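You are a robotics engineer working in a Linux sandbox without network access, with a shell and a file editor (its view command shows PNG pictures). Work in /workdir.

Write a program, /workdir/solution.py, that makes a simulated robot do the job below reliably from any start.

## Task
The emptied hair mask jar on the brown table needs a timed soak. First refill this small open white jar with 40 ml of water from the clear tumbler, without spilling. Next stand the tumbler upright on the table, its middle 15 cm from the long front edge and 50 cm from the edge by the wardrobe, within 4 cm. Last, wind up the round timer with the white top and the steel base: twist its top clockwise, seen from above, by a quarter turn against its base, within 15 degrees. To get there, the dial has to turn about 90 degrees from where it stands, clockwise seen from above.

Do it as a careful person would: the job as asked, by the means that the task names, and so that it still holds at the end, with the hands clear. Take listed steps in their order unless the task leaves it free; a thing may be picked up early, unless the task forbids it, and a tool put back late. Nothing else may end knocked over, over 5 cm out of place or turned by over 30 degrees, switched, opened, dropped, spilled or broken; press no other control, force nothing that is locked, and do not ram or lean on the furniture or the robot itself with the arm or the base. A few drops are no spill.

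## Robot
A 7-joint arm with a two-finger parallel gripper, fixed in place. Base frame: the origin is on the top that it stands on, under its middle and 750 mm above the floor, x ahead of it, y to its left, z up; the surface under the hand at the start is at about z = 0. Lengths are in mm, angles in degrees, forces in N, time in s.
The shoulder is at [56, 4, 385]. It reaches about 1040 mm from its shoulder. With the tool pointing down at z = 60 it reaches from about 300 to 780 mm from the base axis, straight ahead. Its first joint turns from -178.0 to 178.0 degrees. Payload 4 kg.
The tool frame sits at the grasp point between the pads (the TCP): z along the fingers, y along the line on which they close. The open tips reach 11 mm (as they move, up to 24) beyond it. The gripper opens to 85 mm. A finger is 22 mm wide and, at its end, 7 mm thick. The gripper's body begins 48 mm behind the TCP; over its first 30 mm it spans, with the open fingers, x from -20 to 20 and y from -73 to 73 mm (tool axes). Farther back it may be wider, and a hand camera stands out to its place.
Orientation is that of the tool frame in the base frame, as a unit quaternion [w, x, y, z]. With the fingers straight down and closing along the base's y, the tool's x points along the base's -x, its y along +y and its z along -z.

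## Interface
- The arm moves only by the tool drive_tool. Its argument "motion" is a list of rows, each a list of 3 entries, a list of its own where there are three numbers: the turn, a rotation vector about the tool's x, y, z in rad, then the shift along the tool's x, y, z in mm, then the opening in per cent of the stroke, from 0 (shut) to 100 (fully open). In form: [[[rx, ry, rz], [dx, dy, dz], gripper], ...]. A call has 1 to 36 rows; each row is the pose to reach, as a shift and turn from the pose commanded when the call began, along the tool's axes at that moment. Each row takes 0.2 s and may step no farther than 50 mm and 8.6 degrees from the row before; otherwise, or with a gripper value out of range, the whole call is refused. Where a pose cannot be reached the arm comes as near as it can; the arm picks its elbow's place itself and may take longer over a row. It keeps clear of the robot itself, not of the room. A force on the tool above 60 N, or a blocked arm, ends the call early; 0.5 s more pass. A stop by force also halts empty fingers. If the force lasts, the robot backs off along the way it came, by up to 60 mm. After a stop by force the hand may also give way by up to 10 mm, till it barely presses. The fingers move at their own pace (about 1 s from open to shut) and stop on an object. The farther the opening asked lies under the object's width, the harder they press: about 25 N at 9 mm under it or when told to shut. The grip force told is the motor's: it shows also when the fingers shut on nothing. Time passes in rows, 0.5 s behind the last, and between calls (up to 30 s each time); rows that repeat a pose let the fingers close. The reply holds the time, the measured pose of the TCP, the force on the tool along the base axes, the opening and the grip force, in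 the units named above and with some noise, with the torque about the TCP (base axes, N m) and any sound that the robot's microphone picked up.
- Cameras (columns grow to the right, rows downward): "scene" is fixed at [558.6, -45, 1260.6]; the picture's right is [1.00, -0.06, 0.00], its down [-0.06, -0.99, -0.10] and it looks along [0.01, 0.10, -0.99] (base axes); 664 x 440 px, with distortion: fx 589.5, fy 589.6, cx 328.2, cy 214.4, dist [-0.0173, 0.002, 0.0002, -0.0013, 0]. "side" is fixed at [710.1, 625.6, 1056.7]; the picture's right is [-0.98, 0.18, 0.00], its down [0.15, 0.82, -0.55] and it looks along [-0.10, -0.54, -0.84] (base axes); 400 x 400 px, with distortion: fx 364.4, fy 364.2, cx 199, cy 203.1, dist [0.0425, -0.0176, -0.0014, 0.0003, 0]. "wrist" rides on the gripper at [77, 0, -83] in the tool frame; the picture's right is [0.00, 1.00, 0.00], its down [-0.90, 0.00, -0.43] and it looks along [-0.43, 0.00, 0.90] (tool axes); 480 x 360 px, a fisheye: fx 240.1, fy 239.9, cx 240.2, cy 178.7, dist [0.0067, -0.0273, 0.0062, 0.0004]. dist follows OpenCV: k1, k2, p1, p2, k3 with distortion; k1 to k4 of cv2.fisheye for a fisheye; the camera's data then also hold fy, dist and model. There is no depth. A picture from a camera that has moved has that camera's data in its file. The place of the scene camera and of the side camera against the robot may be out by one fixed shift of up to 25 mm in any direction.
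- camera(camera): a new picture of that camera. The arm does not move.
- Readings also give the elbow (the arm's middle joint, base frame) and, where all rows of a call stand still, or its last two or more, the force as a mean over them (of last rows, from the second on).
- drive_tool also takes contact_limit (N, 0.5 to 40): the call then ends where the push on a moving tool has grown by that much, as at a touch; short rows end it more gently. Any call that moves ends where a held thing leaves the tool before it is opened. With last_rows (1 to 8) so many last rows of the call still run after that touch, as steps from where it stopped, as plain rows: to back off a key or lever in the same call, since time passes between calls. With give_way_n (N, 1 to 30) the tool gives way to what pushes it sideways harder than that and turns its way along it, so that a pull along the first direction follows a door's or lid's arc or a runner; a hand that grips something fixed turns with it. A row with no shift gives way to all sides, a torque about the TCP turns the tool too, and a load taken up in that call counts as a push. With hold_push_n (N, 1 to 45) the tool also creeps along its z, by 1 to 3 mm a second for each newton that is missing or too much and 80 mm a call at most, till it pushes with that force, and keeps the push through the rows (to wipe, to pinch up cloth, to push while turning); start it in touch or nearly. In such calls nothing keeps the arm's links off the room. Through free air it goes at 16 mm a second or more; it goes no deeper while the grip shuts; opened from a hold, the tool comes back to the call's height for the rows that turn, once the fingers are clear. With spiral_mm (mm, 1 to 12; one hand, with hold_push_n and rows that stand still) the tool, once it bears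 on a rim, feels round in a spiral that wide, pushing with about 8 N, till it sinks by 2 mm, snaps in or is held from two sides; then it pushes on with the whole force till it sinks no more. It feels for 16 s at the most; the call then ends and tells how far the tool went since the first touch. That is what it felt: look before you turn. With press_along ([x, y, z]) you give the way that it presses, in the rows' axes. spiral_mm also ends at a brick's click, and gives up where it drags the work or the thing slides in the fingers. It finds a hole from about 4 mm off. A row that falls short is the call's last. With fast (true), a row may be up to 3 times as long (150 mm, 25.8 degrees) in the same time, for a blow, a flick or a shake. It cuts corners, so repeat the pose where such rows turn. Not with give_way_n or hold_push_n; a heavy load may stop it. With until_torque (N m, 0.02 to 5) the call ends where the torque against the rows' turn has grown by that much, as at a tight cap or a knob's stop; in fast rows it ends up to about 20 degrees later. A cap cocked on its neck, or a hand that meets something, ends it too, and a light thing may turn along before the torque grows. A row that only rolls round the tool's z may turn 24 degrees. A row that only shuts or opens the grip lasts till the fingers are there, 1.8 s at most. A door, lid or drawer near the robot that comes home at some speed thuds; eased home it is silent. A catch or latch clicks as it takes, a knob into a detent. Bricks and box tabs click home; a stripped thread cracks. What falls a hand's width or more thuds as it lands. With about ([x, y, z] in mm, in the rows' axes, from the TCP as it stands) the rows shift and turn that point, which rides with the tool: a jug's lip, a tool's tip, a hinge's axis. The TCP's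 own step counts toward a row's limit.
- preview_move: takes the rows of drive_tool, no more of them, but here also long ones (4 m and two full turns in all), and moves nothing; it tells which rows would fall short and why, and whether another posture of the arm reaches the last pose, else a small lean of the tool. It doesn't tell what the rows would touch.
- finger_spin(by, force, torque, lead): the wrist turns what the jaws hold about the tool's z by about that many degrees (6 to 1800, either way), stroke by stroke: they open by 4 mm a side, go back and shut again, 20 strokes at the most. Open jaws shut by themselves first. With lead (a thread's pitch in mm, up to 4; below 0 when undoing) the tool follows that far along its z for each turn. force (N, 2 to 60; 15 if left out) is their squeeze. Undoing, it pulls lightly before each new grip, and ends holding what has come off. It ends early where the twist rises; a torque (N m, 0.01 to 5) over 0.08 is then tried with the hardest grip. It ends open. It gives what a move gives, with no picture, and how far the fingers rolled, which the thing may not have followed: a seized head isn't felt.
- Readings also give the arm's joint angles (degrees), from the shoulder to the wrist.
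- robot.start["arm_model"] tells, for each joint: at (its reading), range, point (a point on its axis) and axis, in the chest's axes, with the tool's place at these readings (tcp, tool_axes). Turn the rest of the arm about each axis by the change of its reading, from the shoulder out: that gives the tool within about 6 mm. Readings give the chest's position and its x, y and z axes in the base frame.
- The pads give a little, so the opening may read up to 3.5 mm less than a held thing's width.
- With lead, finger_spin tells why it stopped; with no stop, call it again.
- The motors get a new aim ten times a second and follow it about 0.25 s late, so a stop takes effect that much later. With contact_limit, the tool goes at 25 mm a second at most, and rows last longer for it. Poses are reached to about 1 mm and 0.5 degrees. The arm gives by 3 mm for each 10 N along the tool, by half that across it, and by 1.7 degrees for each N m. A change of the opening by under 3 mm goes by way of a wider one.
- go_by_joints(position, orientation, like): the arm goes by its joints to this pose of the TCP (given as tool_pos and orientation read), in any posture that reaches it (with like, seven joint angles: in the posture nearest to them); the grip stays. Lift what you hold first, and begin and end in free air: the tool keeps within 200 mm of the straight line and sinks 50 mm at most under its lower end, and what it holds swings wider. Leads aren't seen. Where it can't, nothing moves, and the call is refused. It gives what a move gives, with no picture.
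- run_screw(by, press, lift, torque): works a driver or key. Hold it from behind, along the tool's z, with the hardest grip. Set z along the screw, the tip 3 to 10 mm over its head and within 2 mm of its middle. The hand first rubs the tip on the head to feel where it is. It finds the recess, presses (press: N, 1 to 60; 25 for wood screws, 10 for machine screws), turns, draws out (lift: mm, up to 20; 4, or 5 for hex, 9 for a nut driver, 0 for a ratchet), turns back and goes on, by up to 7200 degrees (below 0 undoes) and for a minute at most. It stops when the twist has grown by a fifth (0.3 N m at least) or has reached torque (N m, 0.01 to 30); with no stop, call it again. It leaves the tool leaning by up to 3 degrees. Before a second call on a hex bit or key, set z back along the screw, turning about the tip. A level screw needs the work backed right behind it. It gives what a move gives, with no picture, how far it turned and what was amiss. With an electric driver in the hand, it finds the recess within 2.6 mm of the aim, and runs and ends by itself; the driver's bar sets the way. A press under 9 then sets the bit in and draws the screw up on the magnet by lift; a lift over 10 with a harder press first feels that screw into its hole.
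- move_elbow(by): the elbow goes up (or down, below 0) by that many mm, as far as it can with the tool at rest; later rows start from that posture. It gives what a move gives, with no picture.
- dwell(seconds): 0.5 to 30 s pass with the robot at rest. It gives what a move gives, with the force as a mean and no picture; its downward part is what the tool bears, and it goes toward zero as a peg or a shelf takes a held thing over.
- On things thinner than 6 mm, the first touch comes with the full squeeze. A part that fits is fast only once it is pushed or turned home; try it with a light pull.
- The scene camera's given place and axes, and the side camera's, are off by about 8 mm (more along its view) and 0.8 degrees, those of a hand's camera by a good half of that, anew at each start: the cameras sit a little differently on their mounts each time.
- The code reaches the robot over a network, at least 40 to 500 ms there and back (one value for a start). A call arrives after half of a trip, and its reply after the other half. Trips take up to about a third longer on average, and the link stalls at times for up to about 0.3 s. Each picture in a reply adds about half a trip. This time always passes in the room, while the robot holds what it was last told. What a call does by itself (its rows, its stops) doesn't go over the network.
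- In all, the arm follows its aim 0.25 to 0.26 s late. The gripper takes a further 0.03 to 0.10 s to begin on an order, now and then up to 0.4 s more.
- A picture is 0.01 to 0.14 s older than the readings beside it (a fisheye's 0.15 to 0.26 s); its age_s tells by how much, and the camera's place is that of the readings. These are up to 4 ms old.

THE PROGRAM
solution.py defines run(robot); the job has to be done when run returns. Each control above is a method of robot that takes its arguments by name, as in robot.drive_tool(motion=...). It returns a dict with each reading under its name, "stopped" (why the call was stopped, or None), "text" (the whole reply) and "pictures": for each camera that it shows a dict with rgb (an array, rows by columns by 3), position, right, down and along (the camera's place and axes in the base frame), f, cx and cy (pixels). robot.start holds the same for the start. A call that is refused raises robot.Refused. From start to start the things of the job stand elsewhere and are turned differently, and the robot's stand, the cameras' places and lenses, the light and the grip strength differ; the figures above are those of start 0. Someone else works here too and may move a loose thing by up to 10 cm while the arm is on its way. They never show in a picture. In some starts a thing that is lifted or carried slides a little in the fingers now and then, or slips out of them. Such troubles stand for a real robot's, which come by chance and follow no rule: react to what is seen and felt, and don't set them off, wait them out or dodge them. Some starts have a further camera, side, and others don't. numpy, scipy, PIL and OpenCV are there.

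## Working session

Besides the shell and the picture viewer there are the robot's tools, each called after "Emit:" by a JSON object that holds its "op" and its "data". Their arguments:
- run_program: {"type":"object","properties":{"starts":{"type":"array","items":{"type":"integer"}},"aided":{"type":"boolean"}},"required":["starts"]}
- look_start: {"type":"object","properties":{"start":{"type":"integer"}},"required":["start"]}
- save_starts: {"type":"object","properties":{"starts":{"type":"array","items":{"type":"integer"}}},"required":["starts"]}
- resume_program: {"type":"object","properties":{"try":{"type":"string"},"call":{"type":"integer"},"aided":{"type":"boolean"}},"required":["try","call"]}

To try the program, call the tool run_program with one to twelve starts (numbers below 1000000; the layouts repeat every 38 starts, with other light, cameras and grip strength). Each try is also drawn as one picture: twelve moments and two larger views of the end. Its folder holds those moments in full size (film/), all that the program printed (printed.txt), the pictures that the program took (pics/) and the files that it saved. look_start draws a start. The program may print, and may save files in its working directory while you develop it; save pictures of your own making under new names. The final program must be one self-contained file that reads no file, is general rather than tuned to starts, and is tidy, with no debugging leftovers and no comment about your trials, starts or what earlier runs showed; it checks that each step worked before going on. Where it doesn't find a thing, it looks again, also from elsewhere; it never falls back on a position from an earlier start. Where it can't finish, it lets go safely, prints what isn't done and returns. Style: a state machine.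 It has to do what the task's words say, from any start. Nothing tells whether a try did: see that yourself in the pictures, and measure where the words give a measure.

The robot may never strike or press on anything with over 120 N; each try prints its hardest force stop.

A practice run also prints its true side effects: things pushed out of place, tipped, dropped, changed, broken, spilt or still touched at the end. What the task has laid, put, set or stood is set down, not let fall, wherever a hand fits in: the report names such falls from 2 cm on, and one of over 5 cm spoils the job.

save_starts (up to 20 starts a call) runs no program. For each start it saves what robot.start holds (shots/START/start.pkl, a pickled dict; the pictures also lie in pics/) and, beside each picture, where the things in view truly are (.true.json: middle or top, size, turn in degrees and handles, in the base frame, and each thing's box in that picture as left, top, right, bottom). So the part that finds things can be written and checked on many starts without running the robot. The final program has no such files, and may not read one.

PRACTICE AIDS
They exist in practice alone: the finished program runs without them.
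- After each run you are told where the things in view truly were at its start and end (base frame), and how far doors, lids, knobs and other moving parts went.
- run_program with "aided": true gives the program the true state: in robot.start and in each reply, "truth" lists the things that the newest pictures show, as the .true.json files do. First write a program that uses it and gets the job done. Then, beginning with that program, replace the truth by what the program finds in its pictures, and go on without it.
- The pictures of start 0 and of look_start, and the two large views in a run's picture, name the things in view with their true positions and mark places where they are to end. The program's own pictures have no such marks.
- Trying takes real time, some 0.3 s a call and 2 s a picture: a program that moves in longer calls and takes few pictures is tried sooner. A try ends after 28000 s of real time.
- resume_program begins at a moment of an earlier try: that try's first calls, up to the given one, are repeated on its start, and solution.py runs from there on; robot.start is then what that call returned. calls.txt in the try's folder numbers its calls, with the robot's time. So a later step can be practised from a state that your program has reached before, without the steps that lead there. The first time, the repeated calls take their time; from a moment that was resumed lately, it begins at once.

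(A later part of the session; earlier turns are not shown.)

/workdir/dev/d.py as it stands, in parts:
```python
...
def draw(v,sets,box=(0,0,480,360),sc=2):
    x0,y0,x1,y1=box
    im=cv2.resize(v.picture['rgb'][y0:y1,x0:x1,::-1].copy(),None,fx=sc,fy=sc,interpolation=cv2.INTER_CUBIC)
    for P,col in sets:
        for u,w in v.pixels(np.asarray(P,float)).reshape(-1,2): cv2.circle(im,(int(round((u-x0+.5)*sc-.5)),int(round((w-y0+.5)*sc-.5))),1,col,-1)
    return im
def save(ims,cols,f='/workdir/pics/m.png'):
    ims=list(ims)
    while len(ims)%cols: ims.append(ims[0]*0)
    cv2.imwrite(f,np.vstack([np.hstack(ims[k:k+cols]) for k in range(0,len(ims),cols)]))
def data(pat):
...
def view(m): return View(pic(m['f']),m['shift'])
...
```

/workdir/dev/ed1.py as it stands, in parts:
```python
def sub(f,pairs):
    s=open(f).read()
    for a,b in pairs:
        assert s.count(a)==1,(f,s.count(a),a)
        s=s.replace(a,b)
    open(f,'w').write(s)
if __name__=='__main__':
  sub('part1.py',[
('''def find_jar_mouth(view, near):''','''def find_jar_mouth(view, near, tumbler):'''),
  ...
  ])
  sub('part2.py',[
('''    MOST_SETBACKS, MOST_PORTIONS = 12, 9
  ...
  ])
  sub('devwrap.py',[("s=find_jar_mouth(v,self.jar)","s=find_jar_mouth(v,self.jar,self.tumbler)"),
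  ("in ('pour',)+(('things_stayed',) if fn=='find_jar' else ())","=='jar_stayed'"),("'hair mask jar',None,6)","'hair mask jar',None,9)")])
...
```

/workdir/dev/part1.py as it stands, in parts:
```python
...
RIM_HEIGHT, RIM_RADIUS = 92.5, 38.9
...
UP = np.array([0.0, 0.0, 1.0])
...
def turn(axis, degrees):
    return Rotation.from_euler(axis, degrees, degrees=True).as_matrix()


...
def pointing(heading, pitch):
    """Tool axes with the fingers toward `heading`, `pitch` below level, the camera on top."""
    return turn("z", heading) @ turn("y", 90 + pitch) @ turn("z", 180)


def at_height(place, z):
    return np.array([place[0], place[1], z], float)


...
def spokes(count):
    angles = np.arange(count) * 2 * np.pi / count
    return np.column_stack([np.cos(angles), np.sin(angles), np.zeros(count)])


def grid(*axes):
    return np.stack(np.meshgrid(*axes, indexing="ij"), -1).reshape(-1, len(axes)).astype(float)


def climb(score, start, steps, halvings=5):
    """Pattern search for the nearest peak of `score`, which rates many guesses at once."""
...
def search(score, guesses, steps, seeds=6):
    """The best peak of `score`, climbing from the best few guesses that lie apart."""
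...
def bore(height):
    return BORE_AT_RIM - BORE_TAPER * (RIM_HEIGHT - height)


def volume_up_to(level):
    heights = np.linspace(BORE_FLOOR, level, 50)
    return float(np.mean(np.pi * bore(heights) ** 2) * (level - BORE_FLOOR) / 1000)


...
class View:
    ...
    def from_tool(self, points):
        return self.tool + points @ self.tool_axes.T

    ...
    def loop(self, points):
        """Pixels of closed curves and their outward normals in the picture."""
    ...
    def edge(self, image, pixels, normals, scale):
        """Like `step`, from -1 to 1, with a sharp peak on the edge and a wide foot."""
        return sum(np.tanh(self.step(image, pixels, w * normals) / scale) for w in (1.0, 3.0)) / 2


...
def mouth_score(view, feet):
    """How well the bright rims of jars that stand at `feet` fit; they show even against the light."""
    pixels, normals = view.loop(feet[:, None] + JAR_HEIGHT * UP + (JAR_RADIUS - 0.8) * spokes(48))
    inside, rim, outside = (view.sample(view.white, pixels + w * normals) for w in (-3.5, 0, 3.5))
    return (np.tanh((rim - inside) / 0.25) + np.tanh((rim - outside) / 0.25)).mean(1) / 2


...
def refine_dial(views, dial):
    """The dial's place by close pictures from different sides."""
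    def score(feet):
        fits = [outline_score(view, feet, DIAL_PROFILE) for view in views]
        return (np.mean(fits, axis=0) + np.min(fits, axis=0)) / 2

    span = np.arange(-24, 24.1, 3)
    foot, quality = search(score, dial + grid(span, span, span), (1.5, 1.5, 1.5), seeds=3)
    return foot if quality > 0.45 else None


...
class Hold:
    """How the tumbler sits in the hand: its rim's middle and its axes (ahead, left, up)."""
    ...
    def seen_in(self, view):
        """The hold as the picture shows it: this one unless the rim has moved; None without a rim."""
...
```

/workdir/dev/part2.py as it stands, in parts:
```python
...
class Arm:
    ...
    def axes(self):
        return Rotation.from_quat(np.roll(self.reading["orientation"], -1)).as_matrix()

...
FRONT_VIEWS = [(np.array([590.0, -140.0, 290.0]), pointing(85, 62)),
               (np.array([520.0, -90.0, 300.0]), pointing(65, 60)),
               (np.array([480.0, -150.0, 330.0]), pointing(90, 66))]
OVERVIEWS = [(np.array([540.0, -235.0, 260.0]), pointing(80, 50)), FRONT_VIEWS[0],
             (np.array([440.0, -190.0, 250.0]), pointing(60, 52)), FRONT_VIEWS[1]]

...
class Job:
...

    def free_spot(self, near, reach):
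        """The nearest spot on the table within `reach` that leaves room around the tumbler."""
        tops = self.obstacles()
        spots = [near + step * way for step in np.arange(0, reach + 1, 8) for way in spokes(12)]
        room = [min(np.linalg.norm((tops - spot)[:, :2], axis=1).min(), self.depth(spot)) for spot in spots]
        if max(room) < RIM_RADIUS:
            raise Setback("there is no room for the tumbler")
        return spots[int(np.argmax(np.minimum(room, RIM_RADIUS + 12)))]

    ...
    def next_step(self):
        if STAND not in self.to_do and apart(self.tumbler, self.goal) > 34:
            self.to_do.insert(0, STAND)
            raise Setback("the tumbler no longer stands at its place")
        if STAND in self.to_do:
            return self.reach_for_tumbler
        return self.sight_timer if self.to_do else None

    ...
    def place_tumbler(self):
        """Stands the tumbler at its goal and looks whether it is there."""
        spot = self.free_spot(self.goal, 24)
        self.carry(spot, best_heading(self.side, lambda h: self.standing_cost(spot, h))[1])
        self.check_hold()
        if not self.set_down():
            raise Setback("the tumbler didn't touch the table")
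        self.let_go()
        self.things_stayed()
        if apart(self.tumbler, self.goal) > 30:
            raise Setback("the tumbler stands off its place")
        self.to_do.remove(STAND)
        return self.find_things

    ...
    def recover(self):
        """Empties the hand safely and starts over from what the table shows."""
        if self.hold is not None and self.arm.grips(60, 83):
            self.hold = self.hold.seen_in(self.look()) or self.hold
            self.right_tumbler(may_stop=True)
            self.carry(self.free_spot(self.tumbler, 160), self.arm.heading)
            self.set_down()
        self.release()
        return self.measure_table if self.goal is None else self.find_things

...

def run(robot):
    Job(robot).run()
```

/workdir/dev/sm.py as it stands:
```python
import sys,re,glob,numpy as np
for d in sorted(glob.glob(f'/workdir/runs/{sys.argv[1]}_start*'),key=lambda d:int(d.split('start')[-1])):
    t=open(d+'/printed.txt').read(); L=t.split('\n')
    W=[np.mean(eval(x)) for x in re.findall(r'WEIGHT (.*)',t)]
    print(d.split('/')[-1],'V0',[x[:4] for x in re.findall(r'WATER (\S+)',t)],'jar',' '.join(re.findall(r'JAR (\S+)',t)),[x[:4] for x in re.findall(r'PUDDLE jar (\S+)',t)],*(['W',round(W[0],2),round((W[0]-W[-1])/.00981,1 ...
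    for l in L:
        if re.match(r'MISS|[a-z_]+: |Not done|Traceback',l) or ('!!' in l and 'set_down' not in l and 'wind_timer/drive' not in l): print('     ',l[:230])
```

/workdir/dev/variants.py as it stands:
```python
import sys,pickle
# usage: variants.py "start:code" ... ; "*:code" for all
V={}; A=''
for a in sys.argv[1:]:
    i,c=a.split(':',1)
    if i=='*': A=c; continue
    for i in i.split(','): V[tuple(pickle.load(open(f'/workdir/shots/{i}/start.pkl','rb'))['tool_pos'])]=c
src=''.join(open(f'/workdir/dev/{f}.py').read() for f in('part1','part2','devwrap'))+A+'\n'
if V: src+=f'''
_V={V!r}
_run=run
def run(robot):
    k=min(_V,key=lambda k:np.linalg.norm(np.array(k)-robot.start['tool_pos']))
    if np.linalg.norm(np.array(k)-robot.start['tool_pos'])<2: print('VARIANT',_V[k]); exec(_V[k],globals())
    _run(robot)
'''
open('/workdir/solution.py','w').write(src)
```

```bash
cd /workdir; python dev/sm.py 011 | awk '{k=$0; if(/^01/){delete c}; if(c[k]++<1)print}' | cut -c1-190 | head -40; grep -v "   fit" runs/011_start28/printed.txt | sed 's/ q \[[^]]*\]//' | sed -n 8,48p | cut -c1-125; cd dev; python tq.py '011*' tum,jar,dial | cut -c1-200
```

```text
011_start28 V0 ['0.0', '88.4'] jar 0.0 27.5 40.2 [] wound 89 (91.0 270.0 268.0) t ['246'] ['1']
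      15 grasp_tumbler/grasp_tumbler/set_grip t=42.9 [578.6, -85.0, 48.8] F [-1.11, -0.64, 0.98] w 7.2 2.2 q [-79, 107, -67, 88, 20, 37, 102] !! stopped in row 1: the held thing left the too
      grasp_tumbler: the hand didn't close squarely around the tumbler
      grasp_tumbler: the tumbler doesn't show enough water
011_start31 V0 ['85.4'] jar 0.0 26.6 39.1 [] wound 88 (92.0 271.0 267.0) t ['149'] ['-1']
011_start33 V0 ['86.4'] jar 0.0 slid(3,-0.5) [] wound 0 () t ['79'] ['-1']
      Not done: refill the jar; stand the tumbler at its place; wind up the timer
011_start34 V0 ['85.6'] jar 0.0 24.0 40.2 [] wound 90 (92.0 271.0 269.0) t ['154'] ['-1']
011_start35 V0 ['88.4'] jar 0.0 0.0 25.5 40.8 [] wound 89 (91.0 271.0 269.0) t ['158'] ['-1']
011_start37 V0 ['85.9'] jar 0.0 28.4 39.4 [] wound 90 (92.0 271.0 269.0) t ['172'] ['-1']
011_start38 V0 ['87.3'] jar 0.0 27.2 39.6 [] wound 93 (93.0 272.0 272.0) t ['140'] ['1']
011_start39 V0 ['87.7'] jar 0.0 27.2 40.8 [] wound 91 (92.0 271.0 270.0) t ['156'] ['-1']
10 reach_for_tumbler/move/follow t=32.9 [512.3, -135.9, 48.1] F [-0.8, 0.7, 0.7] w 85.1 0.1
12 PIC 4 reach_for_tumbler ('tumb', 553, -82, 46, 0) ('hair', 545, 17, 25, 0) ('dial', 770, -10, 103, 0.0)
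13 grasp_tumbler/grasp_tumbler/move t=37.5 [543.0, -137.8, 47.1] F [-0.5, 0.2, 0.1] w 85.1 0.0
14 grasp_tumbler/grasp_tumbler/move t=41.0 [579.9, -83.6, 48.7] F [-1.6, 1.5, 0.8] w 85.1 0.4
15 grasp_tumbler/grasp_tumbler/set_grip t=42.9 [578.6, -85.0, 48.8] F [-1.11, -0.64, 0.98] w 7.2 2.2 !! stopped in row 1: the
17 PIC 5 grasp_tumbler ('tumb', 616, -33, 46, 0) ('hair', 545, 17, 25, 0) ('dial', 773, -9, 103, 0.0)
18 grasp_tumbler/grasp_tumbler/let_go t=47.2 [580.2, -84.3, 48.8] F [-0.15, -0.07, 0.06] w 85.3 0.2
19 grasp_tumbler/grasp_tumbler/let_go t=49.4 [543.1, -137.8, 51.7] F [0.3, -0.5, -0.1] w 85.3 0.1
20 grasp_tumbler/grasp_tumbler/let_go t=51.0 [542.2, -137.2, 148.0] F [-0.1, -0.6, 0.1] w 85.3 0.1
grasp_tumbler: the hand didn't close squarely around the tumbler
21 recover/release/rise_to t=52.2 [542.2, -137.6, 199.5] F [-0.7, 0.7, 0.0] w 85.3 0.0
22 find_things/go_high/move t=54.6 [439.9, -189.7, 249.5] F [-0.4, 0.6, 0.7] w 85.3 0.0
24 PIC 6 find_things ('tumb', 617, -33, 46, 0) ('hair', 545, 17, 25, 0) ('dial', 773, -9, 103, 0.0)
25 reach_for_tumbler/go_high/move t=61.1 [571.4, -82.5, 141.1] F [0.0, 1.1, -0.1] w 85.3 0.0
27 PIC 7 reach_for_tumbler ('tumb', 617, -33, 46, 0) ('hair', 545, 17, 25, 0) ('dial', 773, -9, 103, 0.0)
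28 reach_for_tumbler/move/follow t=67.8 [571.9, -84.1, 48.9] F [1.0, 0.8, -0.1] w 85.3 0.0
30 PIC 8 reach_for_tumbler ('tumb', 617, -33, 46, 0) ('hair', 545, 17, 25, 0) ('dial', 773, -9, 103, 0.0)
31 grasp_tumbler/grasp_tumbler/move t=71.3 [571.7, -86.5, 47.8] F [0.7, 0.3, -0.2] w 85.3 0.1
32 grasp_tumbler/grasp_tumbler/move t=74.7 [612.9, -35.6, 47.9] F [-0.9, -1.0, 0.2] w 85.3 0.0
33 grasp_tumbler/grasp_tumbler/set_grip t=76.6 [612.9, -35.7, 48.2] F [0.0, -0.05, 0.39] w 75.0 42.8
35 PIC 9 grasp_tumbler ('tumb', 616, -32, 46, 0) ('hair', 545, 18, 25, 0) ('dial', 777, -6, 103, 0.0)
WATER 0.0
grasp_tumbler: the tumbler doesn't show enough water
37 PIC 10 recover ('tumb', 616, -32, 46, 0) ('hair', 545, 18, 25, 0) ('dial', 777, -6, 103, 0.0)
38 recover/right_tumbler/move t=83.0 [613.5, -36.6, 62.8] F [-0.7, -0.5, -3.6] w 75.0 42.5
39 recover/carry/move t=85.8 [589.0, -77.5, 63.3] F [0.6, -0.3, -2.7] w 75.0 42.8
40 recover/set_down/right_tumbler t=87.0 [589.1, -77.2, 63.3] F [-0.6, -0.2, -3.3] w 75.0 42.3
41 recover/set_down/move t=90.2 [589.4, -77.1, 48.2] F [0.0, -0.6, -3.1] w 75.0 42.8 !! stopped in row 12: the force on the t
42 recover/release/let_go t=91.8 [589.4, -77.0, 48.2] F [0.01, 0.12, -0.7] w 85.5 0.0
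43 recover/release/let_go t=94.1 [547.5, -127.0, 51.0] F [0.4, 0.0, 0.4] w 85.5 0.1
44 recover/release/let_go t=95.9 [547.1, -127.8, 146.7] F [0.3, 0.5, -0.3] w 85.5 0.0
45 recover/release/rise_to t=97.1 [547.4, -128.0, 199.9] F [-0.8, 0.5, -0.4] w 85.5 0.1
46 find_things/go_high/move t=99.5 [520.4, -90.5, 300.2] F [0.3, -0.5, 0.8] w 85.5 0.0
48 PIC 11 find_things ('tumb', 592, -74, 46, 0) ('hair', 545, 18, 25, 0) ('dial', 777, -6, 103, 0.0)
49 reach_for_tumbler/go_high/move t=106.8 [548.8, -123.3, 142.7] F [-0.4, -0.2, 1.0] w 85.5 0.1
51 PIC 12 reach_for_tumbler ('tumb', 592, -74, 46, 0) ('hair', 545, 18, 25, 0) ('dial', 777, -6, 103, 0.0)
52 reach_for_tumbler/move/follow t=113.5 [547.2, -124.6, 48.2] F [0.2, 0.1, 0.7] w 85.5 0.0
54 PIC 13 reach_for_tumbler ('tumb', 592, -74, 46, 0) ('hair', 545, 18, 25, 0) ('dial', 777, -6, 103, 0.0)
55 grasp_tumbler/grasp_tumbler/move t=116.9 [546.6, -127.1, 47.2] F [-0.1, 0.4, 0.4] w 85.5 0.0
56 grasp_tumbler/grasp_tumbler/move t=120.4 [589.2, -75.5, 47.6] F [0.3, 0.1, -0.8] w 85.5 0.1
57 grasp_tumbler/grasp_tumbler/set_grip t=122.4 [588.7, -75.5, 47.8] F [-0.17, -0.46, 0.19] w 75.1 42.8
011_start28 | tum 64/33 48/34 61/33 55/32 56/33 | jar 101/24 80/35 99/26 104/34 103/25 | dial 93/51 87/49 93/51 93/51 92/51
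011_start31 | tum 56/27 54/29 52/29 | jar 77/26 84/34 82/33 | dial 88/52 85/54ERR13 85/54ERR15
011_start33 | tum 65/29 | jar 98/29 | dial 92/53
011_start34 | tum 52/24 48/28 49/27 | jar 71/21 84/29 83/29 | dial 89/53 85/50ERR12 85/51ERR14
011_start35 | tum 66/31 63/29 61/30 | jar 87/23 83/29 82/28 | dial 91/50 83/0 84/0
011_start37 | tum 66/32 55/30 56/30 | jar 98/37 84/28 80/28 | dial 90/46 87/49 83/46
011_start38 | tum 63/27 52/30 51/29 | jar 90/29 81/35 82/35 | dial 92/54 91/54 91/54
011_start39 | tum 61/29 55/28 54/29 | jar 99/28 82/30 79/30 | dial 92/52 87/50 88/50
```

```bash
cd /workdir/dev; cat > c9.py <<'E'
from d import *
R=[]
for m in data('0[01][0189]*'):
    if m['state']=='grasp_tumbler' and 68<m['width']<82:
        v=view(m); left=-v.tool_axes[:,1]; hd=np.degrees(np.arctan2(-left[0],left[1])); up=v.tool_axes.T@turn('z',hd)
        s=Hold(pointing(0,20).T@[4,0,44.5],up).seen_in(v); h=Hold(s.rim,up); o=[]
        for im in (v.brown,v.bright-v.white):
            def score(L):
                sh=bore(L[:,None])*spokes(72)+(L[:,None]-RIM_HEIGHT)*UP; px,n=v.loop(v.from_tool(h.rim+sh@h.axes.T)); return v.edge(im,px,n,.12).mean(-1)
            (l,),q=search(score,grid(np.arange(14.5,80,.5)),(.5,),seeds=1); o+=[volume_up_to(l),q]
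        R.append(o)
        if min(o[1],o[3])<.35: print(m['run'],m['i'],np.array(o))
R=np.array(R); print(len(R),np.percentile(R,[0,5,50,95,100],axis=0))
for m in data('011*'):
    if m['state']=='sight_timer' and abs(m['pic']['along'][2])<.85: print((m['dial']-m['T']['dia']+12*UP).round(),end=' ')
E
python c9.py
```

```text
008_start6 5 [91.1   0.37 98.22  0.26]
009_start27 5 [85.43  0.58 93.7   0.35]
010_start31 5 [85.43  0.33 85.43  0.54]
010_start31 15 [84.72  0.32 85.43  0.51]
010_start35 9 [85.31  0.6  95.96  0.31]
011_start28 9 [86.37  0.11 94.3   0.54]
011_start31 5 [85.31  0.34 85.19  0.55]
011_start35 5 [88.38  0.54 98.93  0.32]
47 [[47.64  0.11 47.07  0.26]
 [64.91  0.34 65.98  0.33]
 [86.61  0.53 88.26  0.53]
 [89.64  0.6  95.67  0.62]
 [91.1   0.66 98.93  0.69]]
[-5.  0.  7.] [-10.  -7.   7.] [-8. -9.  7.] [-4. -1.  4.] [-4. -2.  2.] [-7. -3.  6.] [-2. -3.  4.] 
```

```bash
cd /workdir/dev; cat > ed6.py <<'E'
from ed1 import sub
sub('part1.py',[("span = np.arange(-24, 24.1, 3)\n    foot","span = np.arange(-30, 30.1, 3)\n    foot")])
sub('part2.py',[
('''OVERVIEWS = [(np.array([540.0, -235.0, 260.0]), pointing(80, 50)), FRONT_VIEWS[0],
             (np.array([440.0, -190.0, 250.0]), pointing(60, 52)), FRONT_VIEWS[1]]''',
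'''OVERVIEWS = [FRONT_VIEWS[0], (np.array([540.0, -235.0, 260.0]), pointing(80, 50)),
             FRONT_VIEWS[1], (np.array([440.0, -190.0, 250.0]), pointing(60, 52))]'''),
('''    def free_spot(self, near, reach):
        """The nearest spot on the table within `reach` that leaves room around the tumbler."""''',
'''    def free_spot(self, near, reach, gap):
        """The nearest spot on the table within `reach` that leaves this gap around the tumbler."""'''),
("RIM_RADIUS + 12)))]","RIM_RADIUS + gap)))]"),
("self.free_spot(self.goal, 24)","self.free_spot(self.goal, reach=24, gap=12)"),
("self.free_spot(self.tumbler, 160)","self.free_spot(self.tumbler, reach=160, gap=30)"),
])
sub('devwrap.py',[('''def run(robot):''','''def loosen(state,nth,opening):
    f=getattr(Job,state); n=[]
    def g(self):
        n.append(1)
        if len(n)==nth:
            z=[[0,0,0],[0,0,0]]; self.robot.drive_tool(motion=[z+[opening]]); self.arm.reading=self.robot.drive_tool(motion=[z+[0]]*2)
        return f(self)
    g.__name__=state; g.__code__=g.__code__.replace(co_name=state); setattr(Job,state,g)
def run(robot):''')])
E
python ed6.py; python variants.py "*:WEIGH=0" "1,4:loosen('pour',2,94)" "5:loosen('carry_to_jar',1,94)" "8:loosen('place_tumbler',1,100)" "9:loosen('pour',1,90)"
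```

```text
(no output)
```

Emit:
{"op": "run_program", "data": {"starts": [1,4,5,8,9], "aided": true}}

```text
start 1: the program ran to its end; ended at 221 s after 110 calls; force stops 0; side effects: none; picture: runs/012_start1/film.png
truly, at the start (base frame, mm): tumbler middle [462.0, 23.0, 46.0], turned -71.0 degrees; hair mask jar middle [573.0, -35.0, 25.0], turned 94.0 degrees; table front strip top [510.0, -22.0, 0.0], turned 0.0 degrees; dial middle [770.0, -10.0, 103.0], turned to 0.0 degrees (shut 0.0, open 355.0); charging plug middle [405.0, 174.0, 3.0], turned -129.0 degrees; phone middle [297.0, 246.0, 5.0], turned -129.0 degrees; charging cable middle [523.0, 351.0, 12.0]; folded notice middle [206.0, 173.0, 15.0], its own corners [[242.0, 90.0, 0.0], [258.0, 110.0, 57.0], [134.0, 211.0, 57.0], [117.0, 191.0, 0.0]], 53% lying open; card wallet flap middle [480.0, 497.0, 119.0], turned to -0.0 degrees (shut 0.0, open 170.0); card wallet middle [480.0, 497.0, 112.0], turned 54.0 degrees; radio tuning knob middle [455.0, 431.0, 27.0], turned to 0.0 degrees (shut 0.0, open 270.0); trinket box lid middle [436.0, 543.0, 154.0], turned to -0.0 degrees (shut 0.0, open 105.0); radio volume knob middle [474.0, 457.0, 27.0], turned to 0.0 degrees (shut 0.0, open 270.0); sticker booklet cover middle [457.0, 529.0, 108.0], turned to -0.0 degrees (shut 0.0, open 180.0); sticker booklet middle [457.0, 529.0, 106.0], turned 54.0 degrees; trinket box middle [436.0, 543.0, 127.0], turned 54.0 degrees
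truly, at the end (base frame, mm): tumbler middle [385.0, 2.0, 46.0], turned -116.0 degrees; hair mask jar middle [573.0, -35.0, 25.0], turned 94.0 degrees; table front strip top [510.0, -22.0, 0.0], turned 0.0 degrees; dial middle [771.0, -11.0, 103.0], turned to 91.0 degrees (shut 0.0, open 355.0); kitchen timer middle [771.0, -11.0, 72.0], turned 0.0 degrees; folded hand towel middle [770.0, -10.0, 27.0], turned 0.0 degrees
truly, parts that move: dial turns from 0 (shut) to 355 (open) degrees: 0 at the start, 0 to 92.7 on the way, 91 at the end; card wallet flap turns from 0 (shut) to 170 (open) degrees: -0 at the start, -0 to -0 on the way, -0 at the end; radio tuning knob turns from 0 (shut) to 270 (open) degrees: 0 at the start, 0 to 0 on the way, 0 at the end; trinket box lid turns from 0 (shut) to 105 (open) degrees: -0 at the start, -0 to -0 on the way, -0 at the end; radio volume knob turns from 0 (shut) to 270 (open) degrees: 0 at the start, 0 to 0 on the way, 0 at the end; sticker booklet cover turns from 0 (shut) to 180 (open) degrees: -0 at the start, -0 to -0 on the way, -0 at the end; orange hair clip jaw turns from 0 (shut) to 26 (open) degrees: -0 at the start, -0 to -0 on the way, -0 at the end; right arm of the glasses turns from 0 (shut) to 78 (open) degrees: -0 at the start, -0 to -0 on the way, -0 at the end

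start 4: the program ran to its end; ended at 358 s after 188 calls; force stops 0; side effects: none; picture: runs/012_start4/film.png
truly, at the start (base frame, mm): tumbler middle [510.0, -53.0, 46.0], turned -173.0 degrees; hair mask jar middle [559.0, 52.0, 25.0], turned 93.0 degrees; table front strip top [510.0, -22.0, 0.0], turned 0.0 degrees; dial middle [770.0, -10.0, 103.0], turned to 0.0 degrees (shut 0.0, open 355.0)
truly, at the end (base frame, mm): tumbler middle [378.0, 3.0, 46.0], turned -142.0 degrees; hair mask jar middle [569.0, 92.0, 25.0], turned 86.0 degrees; table front strip top [510.0, -22.0, 0.0], turned 0.0 degrees; dial middle [771.0, -10.0, 103.0], turned to 90.8 degrees (shut 0.0, open 355.0); kitchen timer middle [771.0, -10.0, 72.0], turned 0.0 degrees; folded hand towel middle [770.0, -10.0, 27.0], turned 0.0 degrees; charging plug middle [405.0, 174.0, 3.0], turned -129.0 degrees
truly, parts that move: dial turns from 0 (shut) to 355 (open) degrees: 0 at the start, 0 to 92.7 on the way, 90.8 at the end; trinket box lid turns from 0 (shut) to 105 (open) degrees: -0 at the start, -0 to -0 on the way, -0 at the end; card wallet flap turns from 0 (shut) to 170 (open) degrees: -0 at the start, -0 to -0 on the way, -0 at the end; sticker booklet cover turns from 0 (shut) to 180 (open) degrees: -0 at the start, -0 to -0 on the way, -0 at the end; radio tuning knob turns from 0 (shut) to 270 (open) degrees: 0 at the start, 0 to 0 on the way, 0 at the end; radio volume knob turns from 0 (shut) to 270 (open) degrees: 0 at the start, 0 to 0 on the way, 0 at the end; orange hair clip jaw turns from 0 (shut) to 26 (open) degrees: -0 at the start, -0 to -0 on the way, -0 at the end; pin box lid turns from 0 (shut) to 115 (open) degrees: -0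 at the start, -0 to -0 on the way, -0 at the end

start 5: the program ran to its end; ended at 268 s after 115 calls; force stops 0; side effects: none; picture: runs/012_start5/film.png
truly, at the start (base frame, mm): tumbler middle [467.0, 32.0, 46.0], turned -24.0 degrees; hair mask jar middle [529.0, -82.0, 25.0], turned 154.0 degrees; table front strip top [510.0, -22.0, 0.0], turned 0.0 degrees; dial middle [770.0, -10.0, 103.0], turned to 0.0 degrees (shut 0.0, open 355.0); kitchen timer middle [770.0, -10.0, 72.0], turned 0.0 degrees
truly, at the end (base frame, mm): tumbler middle [387.0, 0.0, 46.0], turned -53.0 degrees; hair mask jar middle [529.0, -82.0, 25.0], turned 154.0 degrees; table front strip top [510.0, -22.0, 0.0], turned 0.0 degrees; dial middle [771.0, -10.0, 103.0], turned to 90.2 degrees (shut 0.0, open 355.0); kitchen timer middle [771.0, -10.0, 72.0], turned -1.0 degrees; folded hand towel middle [770.0, -10.0, 27.0], turned 0.0 degrees
truly, parts that move: dial turns from 0 (shut) to 355 (open) degrees: 0 at the start, 0 to 92.2 on the way, 90.2 at the end; trinket box lid turns from 0 (shut) to 105 (open) degrees: -0 at the start, -0 to -0 on the way, -0 at the end; card wallet flap turns from 0 (shut) to 170 (open) degrees: -0 at the start, -0 to -0 on the way, -0 at the end; sticker booklet cover turns from 0 (shut) to 180 (open) degrees: -0 at the start, -0 to -0 on the way, -0 at the end; radio tuning knob turns from 0 (shut) to 270 (open) degrees: 0 at the start, 0 to 0 on the way, 0 at the end; radio volume knob turns from 0 (shut) to 270 (open) degrees: 0 at the start, 0 to 0 on the way, 0 at the end; orange hair clip jaw turns from 0 (shut) to 26 (open) degrees: -0 at the start, -0 to -0 on the way, -0 at the end; pin box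 lid turns from 0 (shut) to 115 (open) degrees: -0 at the start, -0 to -0 on the way, -0 at the end

start 8: the program ran to its end; ended at 218 s after 110 calls; force stops 0; side effects: none; picture: runs/012_start8/film.png
truly, at the start (base frame, mm): tumbler middle [474.0, 18.0, 46.0], turned 161.0 degrees; hair mask jar middle [490.0, -94.0, 25.0], turned 83.0 degrees; table front strip top [510.0, -22.0, 0.0], turned 0.0 degrees; dial middle [770.0, -10.0, 103.0], turned to 0.0 degrees (shut 0.0, open 355.0)
truly, at the end (base frame, mm): tumbler middle [394.0, 1.0, 46.0], turned 141.0 degrees; hair mask jar middle [490.0, -94.0, 25.0], turned 83.0 degrees; table front strip top [510.0, -22.0, 0.0], turned 0.0 degrees; dial middle [771.0, -10.0, 103.0], turned to 90.4 degrees (shut 0.0, open 355.0); kitchen timer middle [771.0, -10.0, 72.0], turned -1.0 degrees; folded hand towel middle [770.0, -10.0, 27.0], turned 0.0 degrees
truly, parts that move: dial turns from 0 (shut) to 355 (open) degrees: 0 at the start, 0 to 92.4 on the way, 90.4 at the end; trinket box lid turns from 0 (shut) to 105 (open) degrees: -0 at the start, -0 to -0 on the way, -0 at the end; card wallet flap turns from 0 (shut) to 170 (open) degrees: -0 at the start, -0 to -0 on the way, -0 at the end; sticker booklet cover turns from 0 (shut) to 180 (open) degrees: -0 at the start, -0 to -0 on the way, -0 at the end; radio tuning knob turns from 0 (shut) to 270 (open) degrees: 0 at the start, 0 to 0 on the way, 0 at the end; radio volume knob turns from 0 (shut) to 270 (open) degrees: 0 at the start, 0 to 0 on the way, 0 at the end; orange hair clip jaw turns from 0 (shut) to 26 (open) degrees: -0 at the start, -0 to -0 on the way, -0 at the end; right arm of the glasses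 turns from 0 (shut) to 78 (open) degrees: -0 at the start, -0 to -0 on the way, -0 at the end

start 9: the program ran to its end; ended at 191 s after 108 calls; force stops 0; side effects: spilled 14 ml or g; something was spilt; picture: runs/012_start9/film.png
truly, at the start (base frame, mm): tumbler middle [496.0, -3.0, 46.0], turned 59.0 degrees; hair mask jar middle [504.0, 104.0, 25.0], turned 3.0 degrees; table front strip top [510.0, 28.0, 0.0], turned 0.0 degrees; dial middle [770.0, 40.0, 103.0], turned to 0.0 degrees (shut 0.0, open 355.0); kitchen timer middle [770.0, 40.0, 72.0], turned 0.0 degrees; charging plug middle [405.0, 224.0, 3.0], turned -129.0 degrees; folded hand towel middle [770.0, 40.0, 27.0], turned 0.0 degrees; dressing comb middle [728.0, 270.0, 3.0], turned 71.0 degrees; orange hair clip jaw middle [687.0, 339.0, 8.0], turned to -0.0 degrees (shut 0.0, open 26.0); orange hair clip middle [685.0, 338.0, 1.0], turned 29.0 degrees
truly, at the end (base frame, mm): tumbler middle [396.0, 48.0, 46.0], turned 128.0 degrees; hair mask jar middle [504.0, 104.0, 25.0], turned 3.0 degrees; table front strip top [510.0, 28.0, 0.0], turned 0.0 degrees; dial middle [772.0, 37.0, 103.0], turned to 82.9 degrees (shut 0.0, open 355.0); kitchen timer middle [772.0, 37.0, 72.0], turned -9.0 degrees; folded hand towel middle [770.0, 40.0, 27.0], turned 0.0 degrees
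truly, parts that move: dial turns from 0 (shut) to 355 (open) degrees: 0 at the start, 0 to 84.8 on the way, 82.9 at the end; orange hair clip jaw turns from 0 (shut) to 26 (open) degrees: -0 at the start, -0 to -0 on the way, -0 at the end; trinket box lid turns from 0 (shut) to 105 (open) degrees: -0 at the start, -0 to -0 on the way, -0 at the end; card wallet flap turns from 0 (shut) to 170 (open) degrees: -0 at the start, -0 to -0 on the way, -0 at the end; sticker booklet cover turns from 0 (shut) to 180 (open) degrees: -0 at the start, -0 to -0 on the way, -0 at the end; radio tuning knob turns from 0 (shut) to 270 (open) degrees: 0 at the start, 0 to 0 on the way, 0 at the end; radio volume knob turns from 0 (shut) to 270 (open) degrees: 0 at the start, 0 to 0 on the way, 0 at the end; pin box lid turns from 0 (shut) to 115 (open) degrees: -0 at the start, -0 to -0 on the way, -0 at the end
```

```bash
cd /workdir; python dev/sm.py 012 | grep -v '!!' | cut -c1-150 | head -30; grep -E "PIC|^[a-z_]+:|slid" runs/012_start4/printed.txt | sed "s/ ('dial.*//" | sed -n 9,36p | cut -c1-100; grep -E "PIC" runs/012_start9/printed.txt | sed "s/ ('dial.*//" | sed -n 7,10p; grep -E "wind_timer|fit refine" runs/012_start9/printed.txt | sed 's/ q \[[^]]*\]//' | cut -c1-200
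```

```text
012_start1 V0 ['87.0'] jar 0.0 29.2 29.2 38.8 [] wound 90 (91.0 270.0 269.0) t ['219'] ['-1']
      pour: a move was stopped: stopped in row 5: the held thing left the tool; the commanded pose is now the measured one
012_start4 V0 ['87.9', '88.6', '86.8'] jar slid(16,1.1) slid(15,3.0) slid(1,-0.7) slid(2,0.3) 0.0 slid(2,-3.5) 29.5 slid(19,13.4) slid(35,-18.4) 30.1 
      grasp_tumbler: the tumbler didn't come up with the hand
      MISS find_jar_mouth [473.   59.7   0. ] [559.  52.   0.]
      carry_to_jar: a move was stopped: stopped in row 5: the force on the tool changed by as much as was asked; the commanded pose now lies on the ro
      pour: the tumbler isn't in the hand as it should be
      recover: a move was stopped: stopped in row 4: the force on the tool changed by as much as was asked; the commanded pose now lies on the row's l
      recover: a move was stopped: stopped in row 4: the force on the tool changed by as much as was asked; the commanded pose now lies on the row's l
      recover: a move was stopped: stopped in row 5: the force on the tool changed by as much as was asked; the commanded pose now lies on the row's l
012_start5 V0 ['90.0', '89.2'] jar slid(16,-1.1) 0.0 0.0 26.3 39.1 [] wound 89 (91.0 271.0 269.0) t ['265'] ['-1']
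      gauge_jar: the tumbler has slid too far in the fingers
012_start8 V0 ['86.9'] jar 0.0 27.5 39.9 slid(16,1.4) [] wound 89 (92.0 272.0 269.0) t ['217'] ['-1']
      place_tumbler: a move was stopped: stopped in row 6: the force on the tool changed by as much as was asked; the commanded pose now lies on the r
012_start9 V0 ['84.6', '70.2'] jar 0.0 0.0 29.2 39.9 [] wound 82 (92.0 272.0 262.0) t ['189'] ['1']
      pour: the tumbler isn't in the hand as it should be
32 PIC 7 find_things ('tumb', 510, -51, 46, 0) ('hair', 559, 52, 25, 0)
35 PIC 8 reach_for_tumbler ('tumb', 510, -51, 46, 0) ('hair', 559, 52, 25, 0)
38 PIC 9 reach_for_tumbler ('tumb', 510, -51, 46, 0) ('hair', 559, 52, 25, 0)
42 PIC 10 reach_for_tumbler ('tumb', 510, -51, 46, 0) ('hair', 559, 52, 25, 0)
45 PIC 11 reach_for_tumbler ('tumb', 510, -51, 46, 0) ('hair', 559, 52, 25, 0)
48 PIC 12 reach_for_tumbler ('tumb', 510, -51, 46, 0) ('hair', 559, 52, 25, 0)
53 PIC 13 grasp_tumbler ('tumb', 510, -51, 46, 0) ('hair', 559, 52, 25, 0)
carry_to_jar: a move was stopped: stopped in row 5: the force on the tool changed by as much as was 
58 PIC 14 recover ('tumb', 531, -39, 47, 2) ('hair', 559, 52, 25, 0)
JAR slid(15,3.0)
69 PIC 15 find_things ('tumb', 526, -39, 46, 0) ('hair', 559, 52, 25, 0)
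72 PIC 16 reach_for_tumbler ('tumb', 526, -39, 46, 0) ('hair', 559, 52, 25, 0)
75 PIC 17 reach_for_tumbler ('tumb', 526, -39, 46, 0) ('hair', 559, 52, 25, 0)
80 PIC 18 grasp_tumbler ('tumb', 526, -38, 46, 0) ('hair', 559, 52, 25, 0)
85 PIC 19 carry_to_jar ('tumb', 534, -37, 61, 0) ('hair', 559, 52, 25, 0)
JAR slid(1,-0.7)
88 PIC 20 gauge_jar ('tumb', 532, -52, 82, 41) ('hair', 559, 52, 25, 0)
JAR slid(2,0.3)
91 PIC 21 pour ('tumb', 545, -2, 85, 55) ('hair', 559, 52, 25, 0)
96 PIC 22 gauge_jar ('tumb', 534, -51, 84, 35) ('hair', 559, 52, 25, 0)
JAR slid(2,-3.5)
101 PIC 23 pour ('tumb', 536, -34, 57, 27) ('hair', 559, 52, 25, 0)
pour: the tumbler isn't in the hand as it should be
103 PIC 24 recover ('tumb', 536, -34, 57, 27) ('hair', 559, 52, 25, 0)
recover: a move was stopped: stopped in row 4: the force on the tool changed by as much as was asked
107 PIC 25 recover ('tumb', 536, -34, 55, 20) ('hair', 559, 52, 25, 0)
recover: a move was stopped: stopped in row 4: the force on the tool changed by as much as was asked
111 PIC 26 recover ('tumb', 539, -30, 51, 10) ('hair', 559, 52, 25, 0)
25 PIC 7 gauge_jar ('tumb', 502, -13, 84, 41) ('hair', 504, 104, 25, 0)
30 PIC 8 pour ('tumb', 505, -69, 46, 0) ('hair', 504, 104, 25, 0)
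37 PIC 9 find_things ('tumb', 505, -69, 46, 0) ('hair', 504, 104, 25, 0)
40 PIC 10 reach_for_tumbler ('tumb', 505, -69, 46, 0) ('hair', 504, 104, 25, 0)
   fit refine_dial [769.   40.   90.2] 0.88
94 wind_timer/move/follow t=164.3 [769.7, 40.0, 137.5] F [0.2, -0.4, -0.6] w 85.1 0.0
95 wind_timer/move/follow t=165.9 [768.0, 38.3, 111.2] F [0.1, 0.2, 0.2] w 85.1 0.1
96 wind_timer/set_grip/drive t=167.7 [767.8, 38.1, 111.8] F [0.28, -0.03, 0.27] w 61.1 33.5
97 wind_timer/drive t=174.3 [770.5, 39.1, 112.0] F [0.75, 0.32, 8.0] w 61.1 33.0
98 wind_timer/set_grip/drive t=176.3 [770.5, 39.0, 112.1] F [-0.14, -0.01, 0.01] w 85.1 0.0
99 wind_timer/move/follow t=177.9 [768.8, 37.8, 138.2] F [0.8, -0.3, -0.5] w 85.1 0.0
   fit refine_dial [772.2  36.8  90.2] 0.85
```

```bash
cd /workdir; grep -E "PIC|^[a-z_]+:|slid|recover/" runs/012_start4/printed.txt | sed "s/ ('dial.*//; s/ q \[.*//" | awk '$1>=111 && $1<=135' | cut -c1-110; grep -B3 "MISS find_jar_mouth" runs/012_start4/printed.txt | cut -c1-100; cd dev; cat > c3.py <<'E'
from d import *
ims=[]
for m in data('012_start4'):
    if m['i'] in (9,10,13):
        v=view(m); f=np.array([473,59.7,0]); t=at_height(m['T']['hai'],0)
        print(m['i'],[round(climb(lambda x:mouth_score(v,x),p,(1,1,0))[1],2) for p in (f,t)])
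        ims.append(draw(v,[(f+49.5*UP+31*spokes(12),(0,0,255)),(t+49.5*UP+31*spokes(12),(0,255,0))],(140,20,380,220),2))
save(ims,3)
E
python c3.py
```

```text
111 PIC 26 recover ('tumb', 539, -30, 51, 10) ('hair', 559, 52, 25, 0)
112 recover/right_tumbler/move t=208.2 [547.7, 2.0, 92.2] F [0.3, -0.5, 1.0] w 78.3 21.9
113 recover/carry/move t=210.0 [541.0, 0.9, 92.8] F [0.2, 0.7, -1.3] w 78.3 21.4
115 PIC 27 recover ('tumb', 538, -13, 46, 0) ('hair', 560, 56, 25, 0)
116 recover/right_tumbler/move t=214.5 [545.2, 15.7, 113.2] F [0.7, -0.2, -2.9] w 78.3 21.7
117 recover/carry/move t=217.6 [516.7, -30.7, 114.7] F [1.0, -0.1, -2.4] w 77.7 19.7
118 recover/set_down/right_tumbler t=218.8 [516.4, -30.3, 113.1] F [-0.1, -0.5, -3.5] w 77.7 20.2
119 recover/set_down/move t=221.2 [516.7, -30.7, 105.3] F [0.9, -0.1, -2.1] w 77.7 20.4
120 recover/release/let_go t=222.8 [516.7, -30.6, 105.4] F [0.03, -0.14, -0.47] w 85.4 0.0
121 recover/release/let_go t=225.0 [500.6, -93.6, 108.5] F [-0.1, -0.2, 0.7] w 85.4 0.0
122 recover/release/let_go t=226.6 [500.4, -94.5, 204.2] F [-0.1, 0.3, -0.4] w 85.4 0.0
125 PIC 28 find_things ('tumb', 520, -15, 46, 0) ('hair', 569, 92, 25, 0)
128 PIC 29 reach_for_tumbler ('tumb', 520, -15, 46, 0) ('hair', 569, 92, 25, 0)
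131 PIC 30 reach_for_tumbler ('tumb', 520, -15, 46, 0) ('hair', 569, 92, 25, 0)
   fit find_tumbler [510.6 -50.2  92.5] 0.53
   fit find_jar_mouth [473.3  62.4   0. ] 0.45
   fit find_jar_mouth [473.   59.7   0. ] 3.67
MISS find_jar_mouth [473.   59.7   0. ] [559.  52.   0.]
9 [0.45, 0.39]
10 [0.04, 0.56]
13 [0.02, 0.56]
```

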